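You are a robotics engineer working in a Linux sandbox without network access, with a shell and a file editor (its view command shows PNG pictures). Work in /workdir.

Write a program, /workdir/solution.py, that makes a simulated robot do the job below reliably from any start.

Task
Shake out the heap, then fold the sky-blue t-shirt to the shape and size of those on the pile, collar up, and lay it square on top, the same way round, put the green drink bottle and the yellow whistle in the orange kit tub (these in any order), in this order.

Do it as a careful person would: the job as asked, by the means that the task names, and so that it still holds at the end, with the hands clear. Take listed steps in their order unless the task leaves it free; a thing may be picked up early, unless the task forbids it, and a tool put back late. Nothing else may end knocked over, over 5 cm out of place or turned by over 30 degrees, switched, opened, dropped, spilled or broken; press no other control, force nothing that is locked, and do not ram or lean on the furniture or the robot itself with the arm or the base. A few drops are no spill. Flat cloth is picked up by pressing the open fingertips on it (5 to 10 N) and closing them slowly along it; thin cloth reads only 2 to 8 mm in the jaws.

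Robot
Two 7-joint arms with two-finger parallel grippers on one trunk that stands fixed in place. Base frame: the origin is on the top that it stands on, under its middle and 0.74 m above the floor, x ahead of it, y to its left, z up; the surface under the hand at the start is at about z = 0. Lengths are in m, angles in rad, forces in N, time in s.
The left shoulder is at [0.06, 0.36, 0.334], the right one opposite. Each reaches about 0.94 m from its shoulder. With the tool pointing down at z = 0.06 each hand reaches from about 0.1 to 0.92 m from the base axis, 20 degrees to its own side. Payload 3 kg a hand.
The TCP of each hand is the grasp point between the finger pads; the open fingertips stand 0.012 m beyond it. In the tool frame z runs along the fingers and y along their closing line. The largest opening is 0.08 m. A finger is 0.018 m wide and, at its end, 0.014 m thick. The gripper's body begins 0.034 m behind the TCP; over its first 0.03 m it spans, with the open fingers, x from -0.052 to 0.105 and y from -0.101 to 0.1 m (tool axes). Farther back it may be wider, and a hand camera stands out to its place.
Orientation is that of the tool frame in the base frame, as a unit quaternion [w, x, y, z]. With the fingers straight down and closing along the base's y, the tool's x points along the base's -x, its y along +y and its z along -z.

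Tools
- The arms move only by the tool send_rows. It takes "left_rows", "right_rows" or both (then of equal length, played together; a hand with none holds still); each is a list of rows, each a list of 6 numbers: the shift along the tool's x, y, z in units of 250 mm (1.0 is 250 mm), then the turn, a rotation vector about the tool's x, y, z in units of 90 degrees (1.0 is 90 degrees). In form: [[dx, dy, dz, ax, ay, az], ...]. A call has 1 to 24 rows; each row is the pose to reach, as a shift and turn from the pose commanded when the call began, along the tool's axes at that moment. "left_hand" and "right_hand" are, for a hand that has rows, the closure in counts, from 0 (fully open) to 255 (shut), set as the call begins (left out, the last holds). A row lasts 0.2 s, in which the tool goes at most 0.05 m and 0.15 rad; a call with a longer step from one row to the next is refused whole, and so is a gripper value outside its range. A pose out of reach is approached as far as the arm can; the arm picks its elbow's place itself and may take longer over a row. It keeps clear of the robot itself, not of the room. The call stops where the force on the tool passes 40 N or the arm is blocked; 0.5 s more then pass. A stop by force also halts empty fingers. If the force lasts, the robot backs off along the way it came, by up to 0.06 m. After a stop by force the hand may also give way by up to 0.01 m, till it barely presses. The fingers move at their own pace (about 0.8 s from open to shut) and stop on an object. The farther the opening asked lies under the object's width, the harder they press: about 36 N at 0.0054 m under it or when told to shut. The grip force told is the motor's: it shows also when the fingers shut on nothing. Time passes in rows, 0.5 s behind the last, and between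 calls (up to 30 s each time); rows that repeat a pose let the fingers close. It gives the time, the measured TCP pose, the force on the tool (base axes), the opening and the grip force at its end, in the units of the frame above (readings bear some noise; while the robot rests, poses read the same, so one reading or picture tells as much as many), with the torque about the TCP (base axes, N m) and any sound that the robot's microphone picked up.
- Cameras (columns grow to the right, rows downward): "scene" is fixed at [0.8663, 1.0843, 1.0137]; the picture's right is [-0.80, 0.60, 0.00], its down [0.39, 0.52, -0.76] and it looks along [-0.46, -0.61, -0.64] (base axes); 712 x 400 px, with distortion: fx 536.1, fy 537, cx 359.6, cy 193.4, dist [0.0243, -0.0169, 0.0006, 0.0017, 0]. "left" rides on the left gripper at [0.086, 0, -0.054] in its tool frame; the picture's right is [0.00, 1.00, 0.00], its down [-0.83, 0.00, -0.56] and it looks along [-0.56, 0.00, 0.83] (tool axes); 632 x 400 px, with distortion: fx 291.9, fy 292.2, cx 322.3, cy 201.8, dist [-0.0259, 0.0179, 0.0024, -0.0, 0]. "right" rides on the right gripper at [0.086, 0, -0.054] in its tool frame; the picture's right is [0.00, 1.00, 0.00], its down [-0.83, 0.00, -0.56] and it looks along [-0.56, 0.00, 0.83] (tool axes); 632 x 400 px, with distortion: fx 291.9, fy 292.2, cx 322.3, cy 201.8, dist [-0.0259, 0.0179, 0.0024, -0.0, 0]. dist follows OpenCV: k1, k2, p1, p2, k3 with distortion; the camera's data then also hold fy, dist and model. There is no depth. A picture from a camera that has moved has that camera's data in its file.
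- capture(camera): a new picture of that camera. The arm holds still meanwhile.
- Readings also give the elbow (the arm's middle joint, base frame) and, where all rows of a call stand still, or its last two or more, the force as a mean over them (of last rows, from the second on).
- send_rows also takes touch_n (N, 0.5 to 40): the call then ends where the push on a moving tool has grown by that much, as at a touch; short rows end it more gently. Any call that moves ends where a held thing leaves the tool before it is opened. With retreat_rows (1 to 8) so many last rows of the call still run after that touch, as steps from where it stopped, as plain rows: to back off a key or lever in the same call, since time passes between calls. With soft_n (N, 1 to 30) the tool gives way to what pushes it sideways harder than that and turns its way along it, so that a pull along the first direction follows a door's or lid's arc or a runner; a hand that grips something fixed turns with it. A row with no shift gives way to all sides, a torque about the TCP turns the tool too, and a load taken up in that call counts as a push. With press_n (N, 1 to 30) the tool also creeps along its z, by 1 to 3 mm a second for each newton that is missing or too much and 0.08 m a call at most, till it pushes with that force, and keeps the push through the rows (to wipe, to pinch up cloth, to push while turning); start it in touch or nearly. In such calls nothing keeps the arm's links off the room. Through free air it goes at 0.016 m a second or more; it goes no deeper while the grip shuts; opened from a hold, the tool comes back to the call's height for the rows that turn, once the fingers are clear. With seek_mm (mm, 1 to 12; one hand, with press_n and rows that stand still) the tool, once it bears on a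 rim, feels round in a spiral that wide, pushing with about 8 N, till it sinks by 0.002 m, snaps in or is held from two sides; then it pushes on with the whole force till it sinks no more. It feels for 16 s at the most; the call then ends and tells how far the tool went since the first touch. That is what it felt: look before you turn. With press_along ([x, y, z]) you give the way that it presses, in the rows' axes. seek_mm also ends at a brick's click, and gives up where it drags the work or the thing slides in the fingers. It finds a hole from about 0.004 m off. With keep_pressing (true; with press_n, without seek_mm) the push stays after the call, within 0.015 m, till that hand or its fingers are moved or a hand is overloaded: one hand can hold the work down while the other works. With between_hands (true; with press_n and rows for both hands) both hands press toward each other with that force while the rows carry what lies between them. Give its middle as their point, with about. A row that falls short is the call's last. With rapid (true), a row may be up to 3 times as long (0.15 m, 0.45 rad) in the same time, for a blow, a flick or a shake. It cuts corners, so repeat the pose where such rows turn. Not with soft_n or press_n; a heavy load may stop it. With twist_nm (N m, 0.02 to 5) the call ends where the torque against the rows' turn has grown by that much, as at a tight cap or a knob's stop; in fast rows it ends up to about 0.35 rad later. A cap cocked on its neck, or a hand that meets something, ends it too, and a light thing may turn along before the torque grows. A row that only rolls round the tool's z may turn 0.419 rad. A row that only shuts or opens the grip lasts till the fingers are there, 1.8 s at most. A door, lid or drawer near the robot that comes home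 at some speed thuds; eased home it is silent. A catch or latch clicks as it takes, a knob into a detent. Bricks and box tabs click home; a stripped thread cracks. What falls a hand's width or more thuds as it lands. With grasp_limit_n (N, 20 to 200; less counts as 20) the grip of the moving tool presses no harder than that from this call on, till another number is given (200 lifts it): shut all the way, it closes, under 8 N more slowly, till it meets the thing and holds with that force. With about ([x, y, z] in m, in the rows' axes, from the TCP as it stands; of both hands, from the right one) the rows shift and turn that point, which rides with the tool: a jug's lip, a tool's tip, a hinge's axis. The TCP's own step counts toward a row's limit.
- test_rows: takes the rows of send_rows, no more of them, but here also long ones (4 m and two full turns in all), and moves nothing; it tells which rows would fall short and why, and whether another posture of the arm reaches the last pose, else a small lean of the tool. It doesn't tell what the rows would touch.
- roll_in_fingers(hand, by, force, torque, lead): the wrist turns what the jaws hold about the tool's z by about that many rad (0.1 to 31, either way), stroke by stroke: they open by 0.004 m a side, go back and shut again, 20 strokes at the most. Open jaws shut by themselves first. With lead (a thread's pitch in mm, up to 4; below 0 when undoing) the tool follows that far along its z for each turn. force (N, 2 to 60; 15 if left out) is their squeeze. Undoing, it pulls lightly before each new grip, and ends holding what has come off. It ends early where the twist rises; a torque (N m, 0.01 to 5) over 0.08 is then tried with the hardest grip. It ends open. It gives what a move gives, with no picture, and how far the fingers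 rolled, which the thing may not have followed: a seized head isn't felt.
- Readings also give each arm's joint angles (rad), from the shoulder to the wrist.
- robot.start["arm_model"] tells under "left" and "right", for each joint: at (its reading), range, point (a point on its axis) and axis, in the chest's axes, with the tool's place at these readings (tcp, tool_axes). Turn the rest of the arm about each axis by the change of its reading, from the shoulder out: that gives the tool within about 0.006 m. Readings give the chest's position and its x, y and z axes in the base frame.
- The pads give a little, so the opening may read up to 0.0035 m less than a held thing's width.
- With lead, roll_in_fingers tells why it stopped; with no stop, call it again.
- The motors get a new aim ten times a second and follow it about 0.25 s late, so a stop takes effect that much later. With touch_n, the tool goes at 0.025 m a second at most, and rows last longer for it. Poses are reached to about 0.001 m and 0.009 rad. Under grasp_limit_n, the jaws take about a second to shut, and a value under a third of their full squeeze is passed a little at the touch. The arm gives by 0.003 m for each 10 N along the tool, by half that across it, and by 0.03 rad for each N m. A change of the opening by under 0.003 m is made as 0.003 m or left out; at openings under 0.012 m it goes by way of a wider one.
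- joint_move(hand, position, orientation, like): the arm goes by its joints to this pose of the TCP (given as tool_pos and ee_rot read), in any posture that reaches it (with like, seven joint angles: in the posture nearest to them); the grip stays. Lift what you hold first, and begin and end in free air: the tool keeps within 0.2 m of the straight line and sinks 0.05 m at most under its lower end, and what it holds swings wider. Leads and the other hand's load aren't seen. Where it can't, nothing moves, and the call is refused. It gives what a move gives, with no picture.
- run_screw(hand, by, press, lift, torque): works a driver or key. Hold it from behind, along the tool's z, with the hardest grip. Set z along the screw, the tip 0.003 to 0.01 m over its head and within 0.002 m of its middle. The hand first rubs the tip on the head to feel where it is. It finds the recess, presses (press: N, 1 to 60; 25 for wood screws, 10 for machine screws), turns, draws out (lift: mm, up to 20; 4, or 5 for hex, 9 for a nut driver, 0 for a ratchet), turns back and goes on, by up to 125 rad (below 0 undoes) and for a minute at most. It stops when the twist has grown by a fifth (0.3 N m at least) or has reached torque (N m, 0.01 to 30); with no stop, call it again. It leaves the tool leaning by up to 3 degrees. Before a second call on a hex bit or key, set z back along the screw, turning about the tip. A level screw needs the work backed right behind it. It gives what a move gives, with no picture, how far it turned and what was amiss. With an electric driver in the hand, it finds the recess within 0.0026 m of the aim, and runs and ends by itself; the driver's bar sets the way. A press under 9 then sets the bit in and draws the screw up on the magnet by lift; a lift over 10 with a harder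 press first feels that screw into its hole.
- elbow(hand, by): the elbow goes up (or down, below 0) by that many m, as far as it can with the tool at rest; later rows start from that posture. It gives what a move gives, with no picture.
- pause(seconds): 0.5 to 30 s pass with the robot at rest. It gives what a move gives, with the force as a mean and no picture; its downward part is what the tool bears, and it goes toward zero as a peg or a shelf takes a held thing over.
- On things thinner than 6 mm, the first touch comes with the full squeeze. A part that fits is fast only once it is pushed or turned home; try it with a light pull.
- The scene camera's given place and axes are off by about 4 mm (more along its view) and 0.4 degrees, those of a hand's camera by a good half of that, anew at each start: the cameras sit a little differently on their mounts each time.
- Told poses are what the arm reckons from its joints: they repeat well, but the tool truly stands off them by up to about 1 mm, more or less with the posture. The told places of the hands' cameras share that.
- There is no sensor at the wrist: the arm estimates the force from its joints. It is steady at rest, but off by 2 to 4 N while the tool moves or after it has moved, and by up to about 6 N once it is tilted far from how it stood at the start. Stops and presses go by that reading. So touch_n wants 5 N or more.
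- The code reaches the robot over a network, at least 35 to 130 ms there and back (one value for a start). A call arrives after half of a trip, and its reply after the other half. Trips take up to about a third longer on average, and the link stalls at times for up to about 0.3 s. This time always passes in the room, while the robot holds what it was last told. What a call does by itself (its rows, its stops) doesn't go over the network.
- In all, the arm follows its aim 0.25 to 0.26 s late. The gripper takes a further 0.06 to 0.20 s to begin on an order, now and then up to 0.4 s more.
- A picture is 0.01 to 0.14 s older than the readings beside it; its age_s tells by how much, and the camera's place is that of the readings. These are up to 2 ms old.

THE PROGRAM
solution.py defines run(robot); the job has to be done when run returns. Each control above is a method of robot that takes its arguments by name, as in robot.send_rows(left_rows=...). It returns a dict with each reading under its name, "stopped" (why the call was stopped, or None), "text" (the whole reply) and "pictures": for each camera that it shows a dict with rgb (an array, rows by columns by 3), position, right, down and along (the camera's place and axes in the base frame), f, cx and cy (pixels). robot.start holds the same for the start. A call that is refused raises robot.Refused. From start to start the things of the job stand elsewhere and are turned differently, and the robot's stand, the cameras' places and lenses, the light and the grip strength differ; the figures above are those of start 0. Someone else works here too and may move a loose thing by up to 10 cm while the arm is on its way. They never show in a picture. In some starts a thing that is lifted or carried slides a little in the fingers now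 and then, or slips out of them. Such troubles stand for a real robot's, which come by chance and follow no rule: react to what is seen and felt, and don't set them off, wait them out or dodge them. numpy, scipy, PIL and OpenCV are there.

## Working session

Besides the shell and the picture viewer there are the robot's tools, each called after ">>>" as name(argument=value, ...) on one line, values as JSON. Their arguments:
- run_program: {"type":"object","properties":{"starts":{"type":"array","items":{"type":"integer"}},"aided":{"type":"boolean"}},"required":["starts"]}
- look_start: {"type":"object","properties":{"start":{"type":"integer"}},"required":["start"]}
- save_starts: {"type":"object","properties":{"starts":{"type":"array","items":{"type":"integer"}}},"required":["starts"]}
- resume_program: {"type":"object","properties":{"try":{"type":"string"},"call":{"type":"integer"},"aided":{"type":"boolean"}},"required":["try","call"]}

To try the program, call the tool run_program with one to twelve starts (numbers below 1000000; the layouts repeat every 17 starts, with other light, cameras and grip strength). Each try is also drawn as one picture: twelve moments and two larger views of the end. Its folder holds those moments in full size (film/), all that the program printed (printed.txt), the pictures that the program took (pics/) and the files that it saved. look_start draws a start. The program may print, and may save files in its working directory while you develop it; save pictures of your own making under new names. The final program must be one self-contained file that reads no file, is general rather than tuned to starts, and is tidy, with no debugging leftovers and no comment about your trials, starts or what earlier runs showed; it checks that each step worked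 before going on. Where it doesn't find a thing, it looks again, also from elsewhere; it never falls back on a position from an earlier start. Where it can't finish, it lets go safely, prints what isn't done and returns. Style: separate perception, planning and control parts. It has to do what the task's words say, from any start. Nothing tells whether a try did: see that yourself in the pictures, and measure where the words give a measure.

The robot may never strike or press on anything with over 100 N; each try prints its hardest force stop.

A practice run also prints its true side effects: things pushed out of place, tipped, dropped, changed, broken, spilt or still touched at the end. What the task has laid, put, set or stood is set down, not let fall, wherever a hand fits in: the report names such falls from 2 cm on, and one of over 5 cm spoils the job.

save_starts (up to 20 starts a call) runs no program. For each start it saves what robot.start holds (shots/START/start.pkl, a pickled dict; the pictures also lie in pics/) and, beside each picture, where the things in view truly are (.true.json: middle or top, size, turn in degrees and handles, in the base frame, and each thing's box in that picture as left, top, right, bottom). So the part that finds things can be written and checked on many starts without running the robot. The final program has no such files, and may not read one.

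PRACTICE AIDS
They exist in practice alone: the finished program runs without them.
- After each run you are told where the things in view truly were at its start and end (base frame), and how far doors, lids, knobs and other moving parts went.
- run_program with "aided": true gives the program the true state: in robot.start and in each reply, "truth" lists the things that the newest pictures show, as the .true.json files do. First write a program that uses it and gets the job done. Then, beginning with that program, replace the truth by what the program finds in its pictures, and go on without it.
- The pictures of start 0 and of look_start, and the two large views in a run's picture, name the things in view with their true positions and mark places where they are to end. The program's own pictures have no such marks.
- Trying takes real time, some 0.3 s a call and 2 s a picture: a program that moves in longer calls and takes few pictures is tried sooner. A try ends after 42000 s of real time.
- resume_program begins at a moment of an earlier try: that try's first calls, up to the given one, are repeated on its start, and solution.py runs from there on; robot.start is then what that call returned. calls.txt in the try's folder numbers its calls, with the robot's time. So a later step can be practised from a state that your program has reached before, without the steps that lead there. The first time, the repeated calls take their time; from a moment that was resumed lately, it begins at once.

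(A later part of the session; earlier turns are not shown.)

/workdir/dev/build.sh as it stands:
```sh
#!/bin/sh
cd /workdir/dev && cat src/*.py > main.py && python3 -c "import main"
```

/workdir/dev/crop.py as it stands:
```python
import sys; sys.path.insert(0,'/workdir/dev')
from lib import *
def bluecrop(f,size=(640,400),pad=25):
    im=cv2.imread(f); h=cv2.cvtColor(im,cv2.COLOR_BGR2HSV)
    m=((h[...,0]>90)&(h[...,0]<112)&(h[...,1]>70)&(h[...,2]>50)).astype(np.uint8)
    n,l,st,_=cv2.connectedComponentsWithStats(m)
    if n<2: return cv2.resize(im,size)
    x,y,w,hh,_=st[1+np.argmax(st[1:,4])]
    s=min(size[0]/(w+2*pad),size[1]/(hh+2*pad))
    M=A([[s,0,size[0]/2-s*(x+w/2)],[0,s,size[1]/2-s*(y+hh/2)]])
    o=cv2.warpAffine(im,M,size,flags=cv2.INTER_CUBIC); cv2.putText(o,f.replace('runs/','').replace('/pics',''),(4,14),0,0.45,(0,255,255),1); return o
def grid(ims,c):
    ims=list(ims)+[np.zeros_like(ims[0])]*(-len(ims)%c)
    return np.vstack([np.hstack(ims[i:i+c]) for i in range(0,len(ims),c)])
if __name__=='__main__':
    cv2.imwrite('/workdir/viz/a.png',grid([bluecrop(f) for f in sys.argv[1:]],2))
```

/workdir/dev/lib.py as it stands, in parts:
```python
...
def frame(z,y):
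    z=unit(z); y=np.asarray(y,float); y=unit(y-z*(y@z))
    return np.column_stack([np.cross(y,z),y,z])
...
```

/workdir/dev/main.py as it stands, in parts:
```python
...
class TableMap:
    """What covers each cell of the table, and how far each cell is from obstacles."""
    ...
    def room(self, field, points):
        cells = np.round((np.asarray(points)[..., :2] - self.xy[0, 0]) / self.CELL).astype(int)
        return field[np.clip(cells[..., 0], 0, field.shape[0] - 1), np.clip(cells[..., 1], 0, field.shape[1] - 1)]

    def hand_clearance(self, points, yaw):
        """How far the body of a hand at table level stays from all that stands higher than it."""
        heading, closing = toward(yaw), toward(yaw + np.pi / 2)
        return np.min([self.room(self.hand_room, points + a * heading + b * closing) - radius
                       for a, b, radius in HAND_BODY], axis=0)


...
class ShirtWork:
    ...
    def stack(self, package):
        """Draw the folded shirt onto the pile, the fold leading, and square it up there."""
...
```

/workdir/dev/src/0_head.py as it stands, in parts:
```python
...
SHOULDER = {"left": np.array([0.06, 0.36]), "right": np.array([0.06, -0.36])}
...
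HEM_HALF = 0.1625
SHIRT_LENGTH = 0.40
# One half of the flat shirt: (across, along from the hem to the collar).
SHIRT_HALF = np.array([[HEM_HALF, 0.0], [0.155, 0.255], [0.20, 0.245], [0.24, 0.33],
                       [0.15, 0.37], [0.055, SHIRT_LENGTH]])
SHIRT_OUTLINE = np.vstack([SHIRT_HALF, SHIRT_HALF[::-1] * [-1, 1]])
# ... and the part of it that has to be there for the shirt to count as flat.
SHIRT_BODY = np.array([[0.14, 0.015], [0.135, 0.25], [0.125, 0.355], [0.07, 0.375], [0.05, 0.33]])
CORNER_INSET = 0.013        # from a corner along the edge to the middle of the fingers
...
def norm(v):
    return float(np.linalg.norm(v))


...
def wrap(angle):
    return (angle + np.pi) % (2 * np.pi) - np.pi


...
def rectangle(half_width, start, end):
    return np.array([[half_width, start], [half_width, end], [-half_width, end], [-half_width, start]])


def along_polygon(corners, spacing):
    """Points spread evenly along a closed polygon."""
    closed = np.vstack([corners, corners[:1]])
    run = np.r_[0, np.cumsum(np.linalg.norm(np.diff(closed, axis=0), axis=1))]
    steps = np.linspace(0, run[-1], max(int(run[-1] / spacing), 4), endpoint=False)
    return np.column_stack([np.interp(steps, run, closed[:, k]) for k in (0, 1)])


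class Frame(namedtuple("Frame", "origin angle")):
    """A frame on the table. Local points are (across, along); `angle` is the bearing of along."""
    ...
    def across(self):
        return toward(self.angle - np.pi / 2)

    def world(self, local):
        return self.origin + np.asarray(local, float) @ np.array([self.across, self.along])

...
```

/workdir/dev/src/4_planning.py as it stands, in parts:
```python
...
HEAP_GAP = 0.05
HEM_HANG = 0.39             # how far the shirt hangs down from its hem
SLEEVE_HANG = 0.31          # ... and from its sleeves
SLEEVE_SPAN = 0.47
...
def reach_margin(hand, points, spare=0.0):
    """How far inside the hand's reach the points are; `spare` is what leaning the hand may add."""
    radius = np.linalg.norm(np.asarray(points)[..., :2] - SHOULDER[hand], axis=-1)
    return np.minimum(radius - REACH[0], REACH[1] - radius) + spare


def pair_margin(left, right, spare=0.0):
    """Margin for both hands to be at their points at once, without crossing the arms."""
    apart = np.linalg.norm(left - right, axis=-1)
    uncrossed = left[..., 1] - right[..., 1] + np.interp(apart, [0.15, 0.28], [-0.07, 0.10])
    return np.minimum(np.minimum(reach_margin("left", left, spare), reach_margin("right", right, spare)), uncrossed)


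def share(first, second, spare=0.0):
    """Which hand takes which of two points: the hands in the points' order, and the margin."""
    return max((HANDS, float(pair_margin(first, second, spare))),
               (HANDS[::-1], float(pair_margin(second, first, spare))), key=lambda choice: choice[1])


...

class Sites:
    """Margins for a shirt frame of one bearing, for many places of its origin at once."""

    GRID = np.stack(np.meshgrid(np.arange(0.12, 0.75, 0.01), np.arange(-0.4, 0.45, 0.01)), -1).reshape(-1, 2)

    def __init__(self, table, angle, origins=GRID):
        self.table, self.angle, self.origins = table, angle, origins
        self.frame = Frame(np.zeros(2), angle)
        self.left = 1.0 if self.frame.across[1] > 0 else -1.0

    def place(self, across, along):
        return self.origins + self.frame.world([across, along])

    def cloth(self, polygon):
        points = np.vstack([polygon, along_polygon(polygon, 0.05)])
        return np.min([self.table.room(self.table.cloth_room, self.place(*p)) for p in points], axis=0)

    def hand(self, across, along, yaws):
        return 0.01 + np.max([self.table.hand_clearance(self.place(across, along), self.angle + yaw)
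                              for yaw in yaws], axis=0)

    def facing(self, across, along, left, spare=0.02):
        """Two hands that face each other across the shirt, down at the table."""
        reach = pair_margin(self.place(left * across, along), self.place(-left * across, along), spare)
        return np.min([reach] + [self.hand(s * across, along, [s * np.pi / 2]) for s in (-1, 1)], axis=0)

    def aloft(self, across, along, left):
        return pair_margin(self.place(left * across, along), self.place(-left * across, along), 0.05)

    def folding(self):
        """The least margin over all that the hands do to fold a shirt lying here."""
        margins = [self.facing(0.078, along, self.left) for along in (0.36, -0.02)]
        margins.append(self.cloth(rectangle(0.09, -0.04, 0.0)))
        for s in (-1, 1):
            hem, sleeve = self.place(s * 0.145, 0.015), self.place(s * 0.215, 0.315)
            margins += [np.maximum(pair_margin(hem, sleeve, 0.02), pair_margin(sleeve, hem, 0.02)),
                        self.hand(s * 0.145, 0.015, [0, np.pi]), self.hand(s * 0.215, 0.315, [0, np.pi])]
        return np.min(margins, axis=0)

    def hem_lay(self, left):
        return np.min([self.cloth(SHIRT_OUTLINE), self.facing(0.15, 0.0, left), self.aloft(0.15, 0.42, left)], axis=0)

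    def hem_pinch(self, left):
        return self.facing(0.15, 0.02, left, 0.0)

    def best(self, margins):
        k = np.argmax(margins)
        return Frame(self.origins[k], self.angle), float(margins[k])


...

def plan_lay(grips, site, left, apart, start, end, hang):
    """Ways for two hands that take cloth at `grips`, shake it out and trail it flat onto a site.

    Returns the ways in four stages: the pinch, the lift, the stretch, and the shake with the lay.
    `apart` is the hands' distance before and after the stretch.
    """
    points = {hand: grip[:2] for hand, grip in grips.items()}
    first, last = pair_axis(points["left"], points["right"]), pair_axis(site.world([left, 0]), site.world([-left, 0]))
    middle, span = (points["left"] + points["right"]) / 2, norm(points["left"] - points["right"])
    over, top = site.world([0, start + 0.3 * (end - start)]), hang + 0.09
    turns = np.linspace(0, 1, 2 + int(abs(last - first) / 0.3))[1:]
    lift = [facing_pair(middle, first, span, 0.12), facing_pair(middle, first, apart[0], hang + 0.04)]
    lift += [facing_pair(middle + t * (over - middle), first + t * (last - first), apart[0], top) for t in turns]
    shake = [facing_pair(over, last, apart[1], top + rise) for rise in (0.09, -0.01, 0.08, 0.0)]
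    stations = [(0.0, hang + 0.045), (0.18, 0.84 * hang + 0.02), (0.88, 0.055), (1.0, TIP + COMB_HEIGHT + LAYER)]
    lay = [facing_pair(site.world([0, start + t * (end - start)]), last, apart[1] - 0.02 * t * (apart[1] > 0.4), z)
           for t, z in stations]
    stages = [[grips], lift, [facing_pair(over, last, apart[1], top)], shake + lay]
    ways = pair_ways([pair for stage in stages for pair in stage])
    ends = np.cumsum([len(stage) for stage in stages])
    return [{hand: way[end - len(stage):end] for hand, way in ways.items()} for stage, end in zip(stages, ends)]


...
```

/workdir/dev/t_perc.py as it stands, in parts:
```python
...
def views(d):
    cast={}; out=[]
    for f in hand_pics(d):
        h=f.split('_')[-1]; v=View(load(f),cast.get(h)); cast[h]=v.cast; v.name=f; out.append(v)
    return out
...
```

```bash
cd /workdir; cp -r dev/src dev/src_010; python3 - <<'EOF'
import re
p='dev/src/0_head.py'; s=open(p).read()
s=s.replace("SHIRT_LENGTH = 0.40","SHIRT_LENGTH = 0.435")
s=s.replace("""[[HEM_HALF, 0.0], [0.155, 0.255], [0.20, 0.245], [0.24, 0.33],
                       [0.15, 0.37], [0.055, SHIRT_LENGTH]])""","""[[HEM_HALF, 0.0], [0.162, 0.25], [0.2, 0.245], [0.238, 0.335],
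                       [0.15, 0.402], [0.055, SHIRT_LENGTH], [0.02, 0.42]])""")
s=s.replace("SHIRT_BODY = np.array([[0.14, 0.015], [0.135, 0.25], [0.125, 0.355], [0.07, 0.375], [0.05, 0.33]])",
            "SHIRT_BODY = np.array([[0.145, 0.012], [0.145, 0.25], [0.135, 0.37], [0.06, 0.408], [0.02, 0.39]])")
open(p,'w').write(s)

p='dev/src/4_planning.py'; s=open(p).read()
a=s.index("def pair_margin"); b=s.index("def share")
s=s[:a]+'''def arm_clearance(hand, point, obstacle):
    """How far an obstacle stays from the upper part of the arm whose hand is at a point."""
    arm, offset = 0.7 * (point - SHOULDER[hand]), obstacle - SHOULDER[hand]
    nearest = np.clip((offset * arm).sum(-1) / (arm * arm).sum(-1), 0, 1)[..., None] * arm
    return np.linalg.norm(offset - nearest, axis=-1)


def pair_margin(left, right, spare=0.0, clearance=0.18):
    """Margin for both hands to be at their points at once, without the arms meeting."""
    apart = np.linalg.norm(left - right, axis=-1)
    uncrossed = left[..., 1] - right[..., 1] + np.interp(apart, [0.15, 0.28], [-0.07, 0.06])
    return np.min([reach_margin("left", left, spare), reach_margin("right", right, spare), uncrossed,
                   arm_clearance("left", left, right) - clearance,
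                   arm_clearance("right", right, left) - clearance], axis=0)


'''+s[b:]
a=s.index("class Sites"); b=s.index("def plan_lay")
s=s[:a]+'''class Sites:
    """Margins for a shirt frame of one bearing, for many places of its origin at once.

    `left` is the sign of `across` on which the left hand works.
    """

    GRID = np.stack(np.meshgrid(np.arange(0.12, 0.75, 0.01), np.arange(-0.4, 0.45, 0.01)), -1).reshape(-1, 2)

    def __init__(self, table, angle, origins=GRID):
        self.table, self.angle, self.origins = table, angle, origins
        self.frame = Frame(np.zeros(2), angle)
        self.left = left_side(self.frame)

    def place(self, across, along):
        return self.origins + self.frame.world([across, along])

    def cloth(self, polygon):
        points = np.vstack([polygon, along_polygon(polygon, 0.05)])
        return np.min([self.table.room(self.table.cloth_room, self.place(*p)) for p in points], axis=0)

    def hand(self, across, along, yaws):
        return 0.01 + np.max([self.table.hand_clearance(self.place(across, along), self.angle + yaw)
                              for yaw in yaws], axis=0)

    def pair(self, across, along, spare, clearance=0.18):
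        return pair_margin(self.place(self.left * across, along), self.place(-self.left * across, along), spare, clearance)

    def facing(self, across, along, spare=0.02):
        """Two hands that face each other across the shirt, down at the table."""
        return np.min([self.pair(across, along, spare)]
                      + [self.hand(s * across, along, [s * np.pi / 2]) for s in (-1, 1)], axis=0)

    def aloft(self, across, alongs):
        return np.min([self.pair(across, along, 0.06, 0.225) for along in alongs], axis=0)

    def folding(self):
        """The least margin over all that the hands do to fold a shirt lying here."""
        margins = [self.facing(0.078, along) for along in (0.4, -0.02)]
        margins.append(self.cloth(rectangle(0.09, -0.04, 0.0)))
        for s in (-1, 1):
            hems = np.array([self.place(s * across, 0.015) for across in (0.145, 0.01)])
            sleeves = np.array([self.place(s * across, 0.32) for across in (0.215, -0.05)])
            margins += [np.maximum(pair_margin(hems, sleeves, 0.02).min(0), pair_margin(sleeves, hems, 0.02).min(0)),
                        self.hand(s * 0.145, 0.015, [0, np.pi]), self.hand(s * 0.215, 0.32, [0, np.pi])]
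        return np.min(margins, axis=0)

    def hem_lay(self):
        return np.min([self.cloth(SHIRT_OUTLINE), self.facing(0.15, 0.0),
                       self.aloft(0.15, (0.25, HEM_HANG + 0.06))], axis=0)

    def sleeve_lay(self):
        outline = np.vstack([rectangle(0.17, -0.03, 0.28), [[-0.24, 0.28], [0.24, 0.28]]])
        return np.min([self.cloth(outline), self.facing(0.215, 0.28, 0.04), self.facing(0.15, 0.02, 0.0),
                       self.aloft(0.215, (0.05, 0.25 - SLEEVE_HANG))], axis=0)


def left_side(frame):
    return 1.0 if frame.across[1] > 0 else -1.0


def best_site(table, angles, margin):
    """The frame, at one of the bearings, where a margin (a function of `Sites`) is widest."""
    choices = []
    for angle in angles:
        sites = Sites(table, wrap(angle))
        margins = margin(sites)
        choices.append((margins.max(), Frame(sites.origins[np.argmax(margins)], sites.angle)))
    return max(choices, key=lambda choice: choice[0])[1]


def plan_folding_site(table, left):
    """Where to lay the shirt by its hem for folding: hem near for `left` < 0, hem far otherwise."""
    angles = np.radians(np.arange(-75, 76, 7.5)) + np.pi * (left > 0)
    return best_site(table, angles, lambda sites: np.minimum(sites.folding(), sites.hem_lay()))


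def plan_first_site(table):
    """Where to lay the shirt by its sleeves."""
    angles = np.radians(np.arange(-60, 61, 10))
    return best_site(table, np.r_[angles, angles + np.pi], Sites.sleeve_lay)


'''+s[b:]
s=s.replace("HEM_HANG = 0.39 ","HEM_HANG = 0.43 ").replace("SLEEVE_HANG = 0.31 ","SLEEVE_HANG = 0.34 ")
open(p,'w').write(s)
EOF
sh dev/build.sh
cat > dev/t_plan.py <<'EOF'
from t_perc import *
def parked_map(k):
    V=views(f'/workdir/runs/005_start{k}')[:2]; M=TableMap(V)
    g=ndimage.binary_dilation(M.of('green'),iterations=9)&~M.of('orange','wood','yellow')
    class M2(TableMap):
        def of(s,*n):
            s.kind[g]=2; return TableMap.of(s,*n)
    return M2(V)
if __name__=='__main__':
  ims=[]
  for d in sorted(glob.glob('/workdir/runs/005_*'),key=lambda s:int(s.split('start')[1])):
    k=int(d.split('start')[1]); M=parked_map(k)
    im=cv2.applyColorMap((M.kind*28).astype(np.uint8),cv2.COLORMAP_TURBO); im[M.cloth_room<0]//=2; im[M.hand_room<0]=(im[M.hand_room<0]//2+[0,0,120])
    out=''
    for name,F,col in (('near',plan_folding_site(M,-1),(255,255,255)),('far',plan_folding_site(M,1),(0,0,0)),('first',plan_first_site(M),(0,255,255))):
        S=Sites(M,F.angle,F.origin[None]); P=SHIRT_OUTLINE if name!='first' else np.array([[.16,0],[.16,.25],[.24,.28],[-.24,.28],[-.16,.25],[-.16,0]])
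        out+=' | %s %s %4.0f m=%s'%(name,F.origin.round(2),np.degrees(F.angle),[round(float(x[0])*1000) for x in ((S.folding(),S.hem_lay()) if name!='first' else (S.sleeve_lay(),))])
        cv2.polylines(im,[np.int32((F.world(P)-M.xy[0,0])/M.CELL)[:,::-1]],True,col,1)
    print(k,out,flush=True); ims.append(im)
  cv2.imwrite('/workdir/viz/a.png',grid(ims,4))
EOF
cd dev; time python3 t_plan.py
```

```text
0  | near [ 0.31 -0.03]   22 m=[-5, 1] | far [0.64 0.18] -135 m=[-9, -10] | first [0.58 0.27]  160 m=[80]
2  | near [0.25 0.05]  -38 m=[17, 20] | far [ 0.51 -0.2 ]  135 m=[2, 6] | first [ 0.29 -0.15]   40 m=[64]
3  | near [0.24 0.08]  -30 m=[15, 20] | far [ 0.62 -0.08]  150 m=[-5, -10] | first [ 0.33 -0.09]   50 m=[51]
5  | near [ 0.25 -0.07]   22 m=[18, 20] | far [0.48 0.23] -135 m=[-5, -4] | first [ 0.34 -0.06]   50 m=[49]
6  | near [0.26 0.04]  -30 m=[28, 26] | far [ 0.57 -0.16]  142 m=[5, 6] | first [ 0.29 -0.13]   40 m=[69]
7  | near [ 0.24 -0.05]   22 m=[29, 23] | far [0.46 0.27] -128 m=[4, 5] | first [0.55 0.04]  160 m=[42]
8  | near [0.29 0.08]  -22 m=[9, 30] | far [ 0.57 -0.14]  142 m=[-5, -2] | first [ 0.28 -0.1 ]   40 m=[59]
10  | near [0.24 0.04]  -30 m=[29, 20] | far [ 0.48 -0.22]  135 m=[-10, -10] | first [ 0.29 -0.15]   50 m=[41]
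11  | near [0.27 0.11]  -30 m=[7, 10] | far [ 0.44 -0.23]  128 m=[-13, -6] | first [ 0.25 -0.09]   40 m=[34]
13  | near [0.24 0.08]  -30 m=[16, 15] | far [ 0.44 -0.22]  128 m=[-8, -6] | first [ 0.33 -0.09]   50 m=[50]
15  | near [ 0.25 -0.03]   30 m=[18, 14] | far [0.58 0.22] -135 m=[4, 5] | first [0.54 0.25]  160 m=[75]
16  | near [0.26 0.11]  -30 m=[7, 5] | far [ 0.63 -0.09]  150 m=[-3, -6] | first [ 0.33 -0.08]   50 m=[48]
real	0m27.253s
user	0m27.268s
sys	0m0.128s
```

View /workdir/viz/a.png

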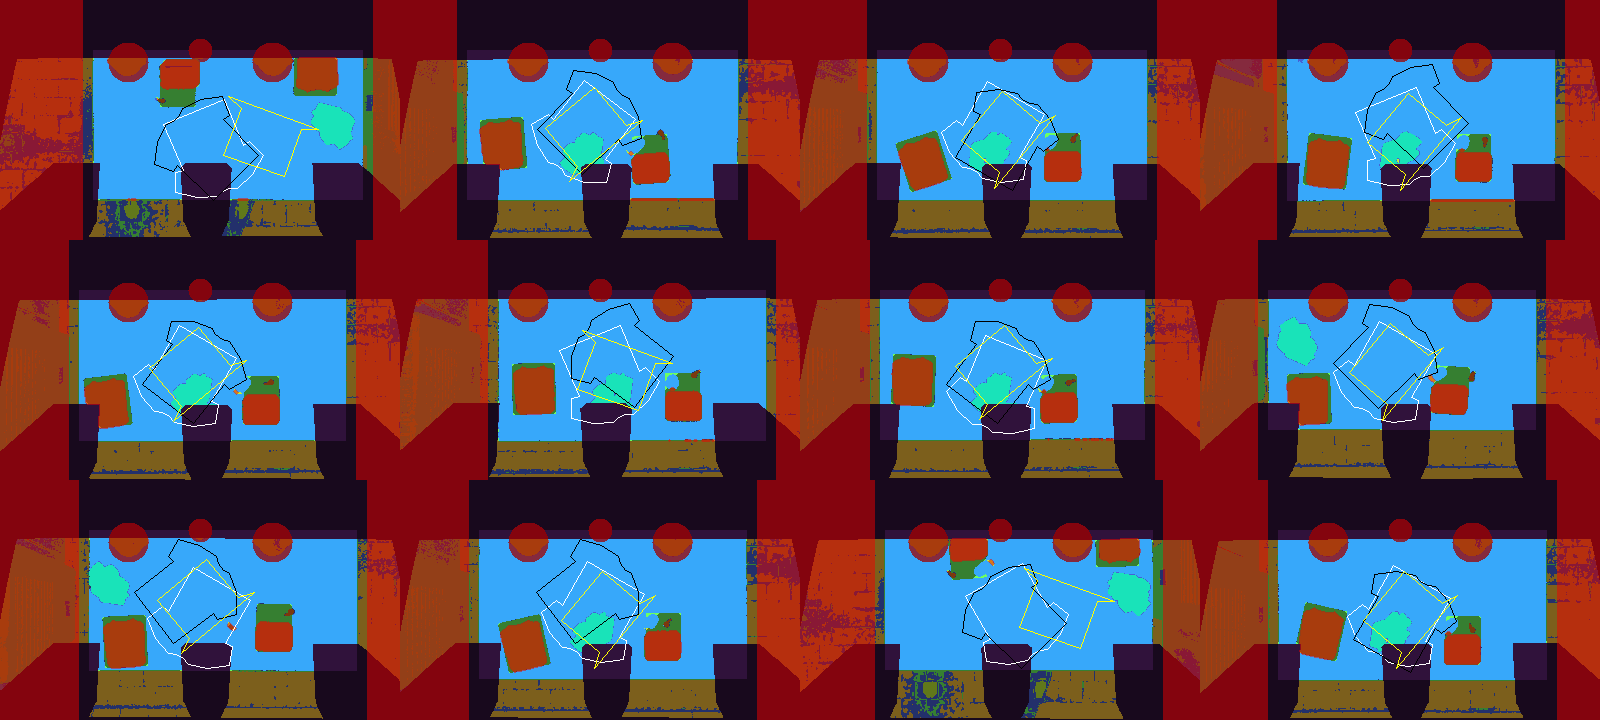

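```bash
cd /workdir/dev; cat > t_plan2.py <<'EOF'
from t_plan import *
def parts(S):
    o={}
    for n,(ac,al) in dict(collar=(0.078,0.4),land=(0.078,-0.02),hem=(0.15,0)).items():
        o[n+'R']=S.pair(ac,al,0.02); o[n+'H']=np.min([S.hand(s*ac,al,[s*np.pi/2]) for s in (-1,1)],axis=0)
    o['cloth']=S.cloth(SHIRT_OUTLINE); o['aloft']=S.aloft(0.15,(0.25,0.49))
    for s in (-1,1):
        hems = np.array([S.place(s * across, 0.015) for across in (0.145, 0.01)]); sleeves = np.array([S.place(s * across, 0.32) for across in (0.215, -0.05)])
        o['side%dR'%s]=np.maximum(pair_margin(hems, sleeves, 0.02).min(0), pair_margin(sleeves, hems, 0.02).min(0))
        o['side%dH'%s]=np.minimum(S.hand(s * 0.145, 0.015, [0, np.pi]), S.hand(s * 0.215, 0.32, [0, np.pi]))
    return ' '.join('%s=%d'%(k,v[0]*1000) for k,v in o.items() if v[0]<0.025)
def swap(S):
    a=S.sleeve_lay(); S.left*=-1; b=S.facing(0.15,0.02,0.0); S.left*=-1; return np.minimum(a,b)
for k in (0,2,3,5,6,8,10,11,13,16):
    M=parked_map(k); F=plan_folding_site(M,1); print(k,'far',parts(Sites(M,F.angle,F.origin[None])))
    F=best_site(M,np.radians(np.arange(-175,180,10)),swap); print('   swap',F.origin.round(2),round(np.degrees(F.angle)),swap(Sites(M,F.angle,F.origin[None])))
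EOF
python3 t_plan2.py
```

```text
0 far collarR=-9 landR=-8 landH=-4 hemR=-1 cloth=-10
   swap [ 0.42 -0.11] 75 [-0.03540464]
2 far collarR=2 hemH=10 cloth=10 aloft=5 side1H=5
   swap [0.29 0.01] -105 [-0.01764571]
3 far collarR=6 hemH=-4 cloth=-10 aloft=-9 side-1R=3 side-1H=16 side1H=-4
   swap [0.24 0.05] -95 [-0.02707107]
5 far collarR=13 collarH=23 landH=-4 aloft=-3 side1R=17
   swap [ 0.29 -0.01] 105 [-0.01764571]
6 far collarR=9 hemH=21 cloth=14 aloft=6 side-1R=10 side1H=5
   swap [0.29 0.01] -105 [-0.01764571]
8 far collarR=3 hemH=0 cloth=14 aloft=-1 side-1R=21 side-1H=10 side1H=-4
   swap [ 0.28 -0.01] 105 [-0.025]
10 far collarR=10 collarH=24 landH=0 hemH=-5 aloft=-9 side1H=-9
   swap [0.29 0.01] -105 [-0.01764571]
11 far collarR=-5 collarH=0 landH=-12 hemR=-6 cloth=20 aloft=-1 side-1R=-8 side1H=6
   swap [0.24 0.05] -95 [-0.02707107]
13 far collarR=-8 collarH=0 landH=-5 hemR=-4 cloth=18 aloft=-5 side-1R=-6 side-1H=21 side1H=15
   swap [ 0.29 -0.01] 105 [-0.02692582]
16 far collarR=9 hemH=-6 cloth=5 aloft=3 side-1R=-2 side-1H=0 side1H=0
   swap [ 0.28 -0.01] 105 [-0.025]
```

View /workdir/start0/pics/000_scene.png

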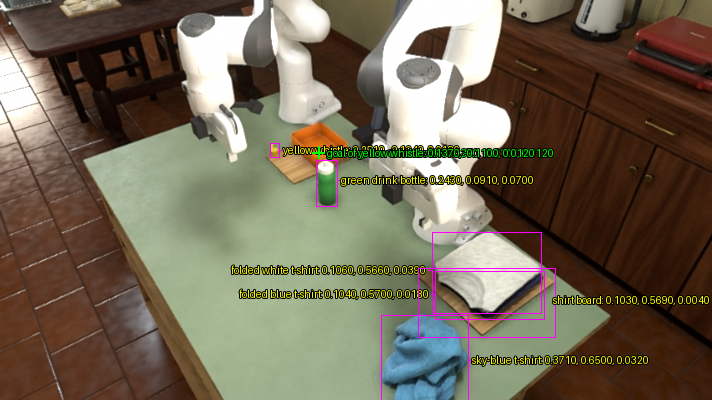

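View /workdir/runs/010_start3/film.png

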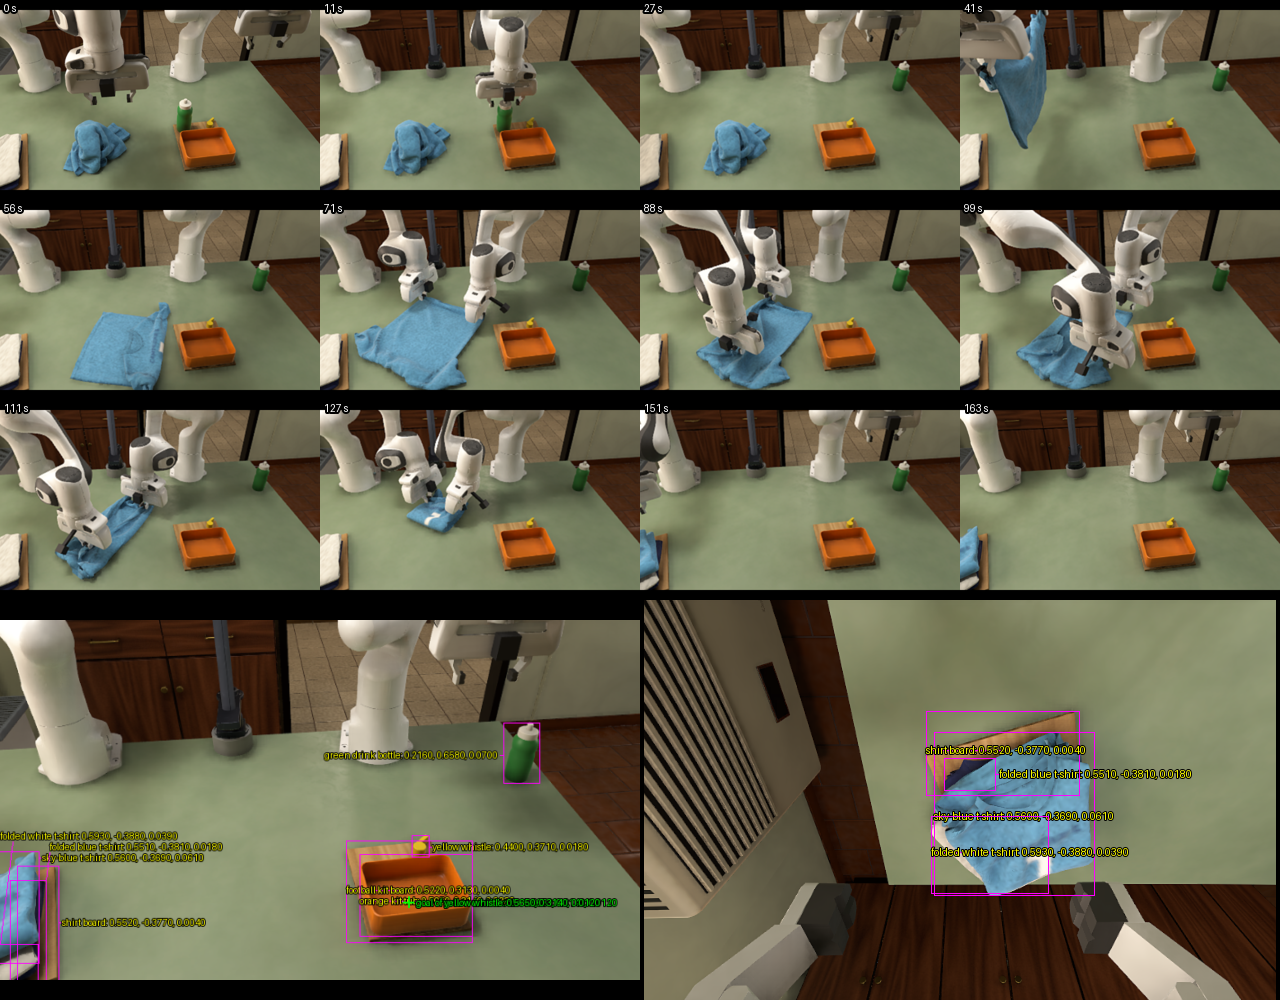

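```bash
cd /workdir; grep -v '^         h0' runs/009_start0/log.txt | cut -c1-200 | sed -n '61,130p' | grep -v capture | awk '!/test_rows/ || (n++%4==0)'; echo; grep -v '^         h0' runs/009_start15/log.txt | cut -c1-200 | grep -v capture | awk '!/test_rows/ || (n++%6==0)' | grep -E '>>|test_rows|reach|Trouble' | head -40
```

```text
[50] pack/_put_in_tub/g/_transfer t=48.1 real=222 L=[ 0.257 -0.19   0.027] F=[-2 -2  0] g=0.0547
[51] _put_in_tub/g/_transfer/squeeze t=49.9 real=230 L=[ 0.257 -0.19   0.027] F=[-2 -1  0] g=0.0225
[52] _put_in_tub/g/_transfer/_carry t=52.2 real=244 L=[ 0.117 -0.146  0.096] F=[-2  1  0] g=0.0224
[53] g/_transfer/_carry/feel_down t=55.8 real=261 L=[ 0.117 -0.147  0.032] F=[-3 -1 -1] g=0.0224 STOP=stopped in row 15 (left hand): the force on the tool changed by as much as was asked; the commande
[54] _put_in_tub/g/_transfer/squeeze t=57.0 real=267 L=[ 0.117 -0.147  0.032] F=[-2 -2  0] g=0.0314
[55] pack/_put_in_tub/g/_transfer t=58.1 real=270 L=[ 0.118 -0.146  0.103] F=[-3  0  0] g=0.0314
  >> _transfer True
[56] look/travel t=61.1 real=280 L=[0.37  0.46  0.331] F=[-2  1  1] g=0.0798 R=[ 0.322 -0.114  0.322] F=[ 0  2 -1] g=0.0799
  >> item Item(frame=Frame(origin=array([ 0.106, -0.15 ]), angle=-1.53936289427035), z=0.016, standing=False)
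[58] look/travel t=62.6 real=286 L=[0.37  0.46  0.331] F=[-2  1  1] g=0.0798 R=[ 0.321 -0.102  0.352] F=[ 3  2 -2] g=0.0799
  >> tub Frame(origin=array([ 0.131, -0.116]), angle=np.float64(1.5707962783101204))
[60] look/travel t=64.1 real=292 L=[0.371 0.46  0.331] F=[-2  0 -1] g=0.0798 R=[ 0.36  -0.379  0.334] F=[ 1  1 -1] g=0.0799
  >> item Item(frame=Frame(origin=array([ 0.28 , -0.387]), angle=0.0), z=0.124, standing=True)
[62] look/travel t=66.3 real=299 L=[0.371 0.46  0.331] F=[-2  0  0] g=0.0798 R=[ 0.321 -0.103  0.351] F=[ 2  1 -2] g=0.0799
  >> tub Frame(origin=array([ 0.131, -0.116]), angle=np.float64(1.5707963281506698))
[64] g/_feasible/travel t=69.2 real=309 L=[0.371 0.46  0.33 ] F=[-2 -1  0] g=0.0798 R=[ 0.37 -0.46  0.33] F=[ 0 -1 -1] g=0.0799
[65] test_rows left hand would fall short: row 7, 8, 9, 10, 11 (row 7: the arm would meet the other arm; short by 0.089 m and 0.175 rad; another posture of the arm reaches the last pose)
[69] test_rows left hand would fall short: row 7, 8, 9, 10, 11, 12 (row 7: the arm would meet the other arm; short by 0.089 m and 0.175 rad; another posture of the arm reaches the last pose)
[73] test_rows left hand would fall short: row 7, 8, 9, 10, 11, 12, 13 (row 7: the arm would meet the other arm; short by 0.089 m and 0.07 rad; another posture of the arm reaches the last pose)
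  >> _feasible ('left', [[0.28, -0.387, 0.124, -1.571, 0.0], [0.137, -0.088, 0.124, -1.571, 0.0]])
[77] g/_transfer/travel t=73.0 real=348 L=[ 0.29  -0.298  0.226] F=[-3  2 -1] g=0.0798
      ['left hand out of reach, approached as far as the arm can: row 10 (row 10: the arm would meet the other arm; short by 0.09 m and 0.157 rad)']
[78] g/_transfer/travel t=73.7 real=351 L=[ 0.29  -0.298  0.226] F=[-3  1 -1] g=0.0798
      ['left hand out of reach, approached as far as the arm can: row 1 (row 1: the arm would meet the other arm; short by 0.03 m and 0.052 rad)']
[79] g/_transfer/travel t=74.6 real=354 L=[ 0.29  -0.298  0.226] F=[-3  1 -1] g=0.0798
      ['left hand out of reach, approached as far as the arm can: row 1 (row 1: the arm would meet the other arm; short by 0.03 m and 0.052 rad)']
TROUBLE the hands cannot get to where they are needed
[80] travel t=77.3 real=363 L=[0.367 0.461 0.33 ] F=[-2 -3  1] g=0.0798 R=[ 0.37 -0.46  0.33] F=[ 3 -1 -2] g=0.0799

  >> item Item(frame=Frame(origin=array([ 0.204, -0.109]), angle=0.0), z=0.132, standing=True)
  >> plan_parking [ 0.4   -0.325]
[7] test_rows left hand would fall short: row 10, 11 (row 10: the arm would meet the other arm; short by 0.02 m and 0.052 rad; no clear posture reaches the last pose from here; it does with the tool t
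[13] test_rows left hand would fall short: row 13, 14 (row 13: the arm would meet the other arm; short by 0.018 m and 0.052 rad; no clear posture reaches the last pose from here; it does with the tool
  >> _feasible ('left', [[0.204, -0.109, 0.132, -1.571, 0.0], [0.4, -0.325, 0.132, -0.785, 0.0]])
  >> shows_at True
      ['left hand out of reach, approached as far as the arm can: row 11 (row 11: the arm would meet the other arm; short by 0.019 m and 0.052 rad)']
  >> _transfer False
  >> item Item(frame=Frame(origin=array([ 0.204, -0.108]), angle=0.0), z=0.132, standing=True)
  >> plan_parking [ 0.4   -0.325]
[35] test_rows left hand would fall short: row 10, 11 (row 10: the arm would meet the other arm; short by 0.021 m and 0.052 rad; no clear posture reaches the last pose from here; it does with the tool
[41] test_rows left hand would fall short: row 13, 14 (row 13: the arm would meet the other arm; short by 0.02 m and 0.052 rad; no clear posture reaches the last pose from here; it does with the tool 
  >> _feasible ('left', [[0.204, -0.108, 0.132, -1.571, 0.0], [0.4, -0.325, 0.132, -0.785, 0.0]])
  >> shows_at True
      ['left hand out of reach, approached as far as the arm can: row 11 (row 11: the arm would meet the other arm; short by 0.022 m and 0.052 rad)']
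  >> _transfer False
  >> item Item(frame=Frame(origin=array([ 0.203, -0.108]), angle=0.0), z=0.132, standing=True)
  >> plan_parking [ 0.4   -0.325]
[63] test_rows left hand would fall short: row 10, 11 (row 10: the arm would meet the other arm; short by 0.02 m and 0.052 rad; no clear posture reaches the last pose from here; it does with the tool 
[69] test_rows left hand would fall short: row 13, 14 (row 13: the arm would meet the other arm; short by 0.018 m and 0.052 rad; no clear posture reaches the last pose from here; it does with the tool
  >> _feasible ('left', [[0.203, -0.108, 0.132, -1.571, 0.0], [0.4, -0.325, 0.132, -0.785, 0.0]])
  >> shows_at True
      ['left hand out of reach, approached as far as the arm can: row 11 (row 11: the arm would meet the other arm; short by 0.019 m and 0.052 rad)']
  >> _transfer False
  >> item Item(frame=Frame(origin=array([ 0.203, -0.106]), angle=0.0), z=0.132, standing=True)
  >> plan_parking [ 0.4   -0.325]
[91] test_rows left hand would fall short: row 10, 11 (row 10: the arm would meet the other arm; short by 0.016 m and 0.035 rad; no clear posture reaches the last pose from here; it does with the tool
[97] test_rows left hand would fall short: row 13, 14 (row 13: the arm would meet the other arm; short by 0.017 m and 0.052 rad; no clear posture reaches the last pose from here; it does with the tool
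  >> _feasible ('left', [[0.203, -0.106, 0.132, -1.571, 0.0], [0.4, -0.325, 0.132, -0.785, 0.0]])
  >> shows_at True
      ['left hand out of reach, approached as far as the arm can: row 11 (row 11: the arm would meet the other arm; short by 0.016 m and 0.035 rad)']
  >> _transfer False
  >> pile Box(frame=Frame(origin=array([0.054, 0.577]), angle=np.float64(-3.0859838481662862)), size=array([0.187, 0.226]))
  >> item Item(frame=Frame(origin=array([ 0.226, -0.237]), angle=-2.1428378328407423), z=0.016, standing=False)
  >> tub Frame(origin=array([ 0.093, -0.169]), angle=np.float64(1.627883423047658))
[128] test_rows left hand would fall short: row 10, 11, 12 (row 10: the arm would meet the other arm; short by 0.017 m and 0.07 rad; another posture of the arm reaches the last pose)
[134] test_rows left hand would fall short: row 11, 12, 13, 14, 15, 16, 17, 18, 19, 20, 21, 22 (row 11: the arm would meet the robot's body; short by 0.007 m and 0.96 rad; no clear posture reaches the
  >> _feasible ('left', [[0.226, -0.237, 0.016, -2.143, 0.0], [0.078, -0.204, 0.016, -1.514, 0.0]])
  >> shows_at True
      ['left hand out of reach, approached as far as the arm can: row 5 (row 5: the arm would meet the other arm; short by 0.017 m and 0.07 rad)']
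```

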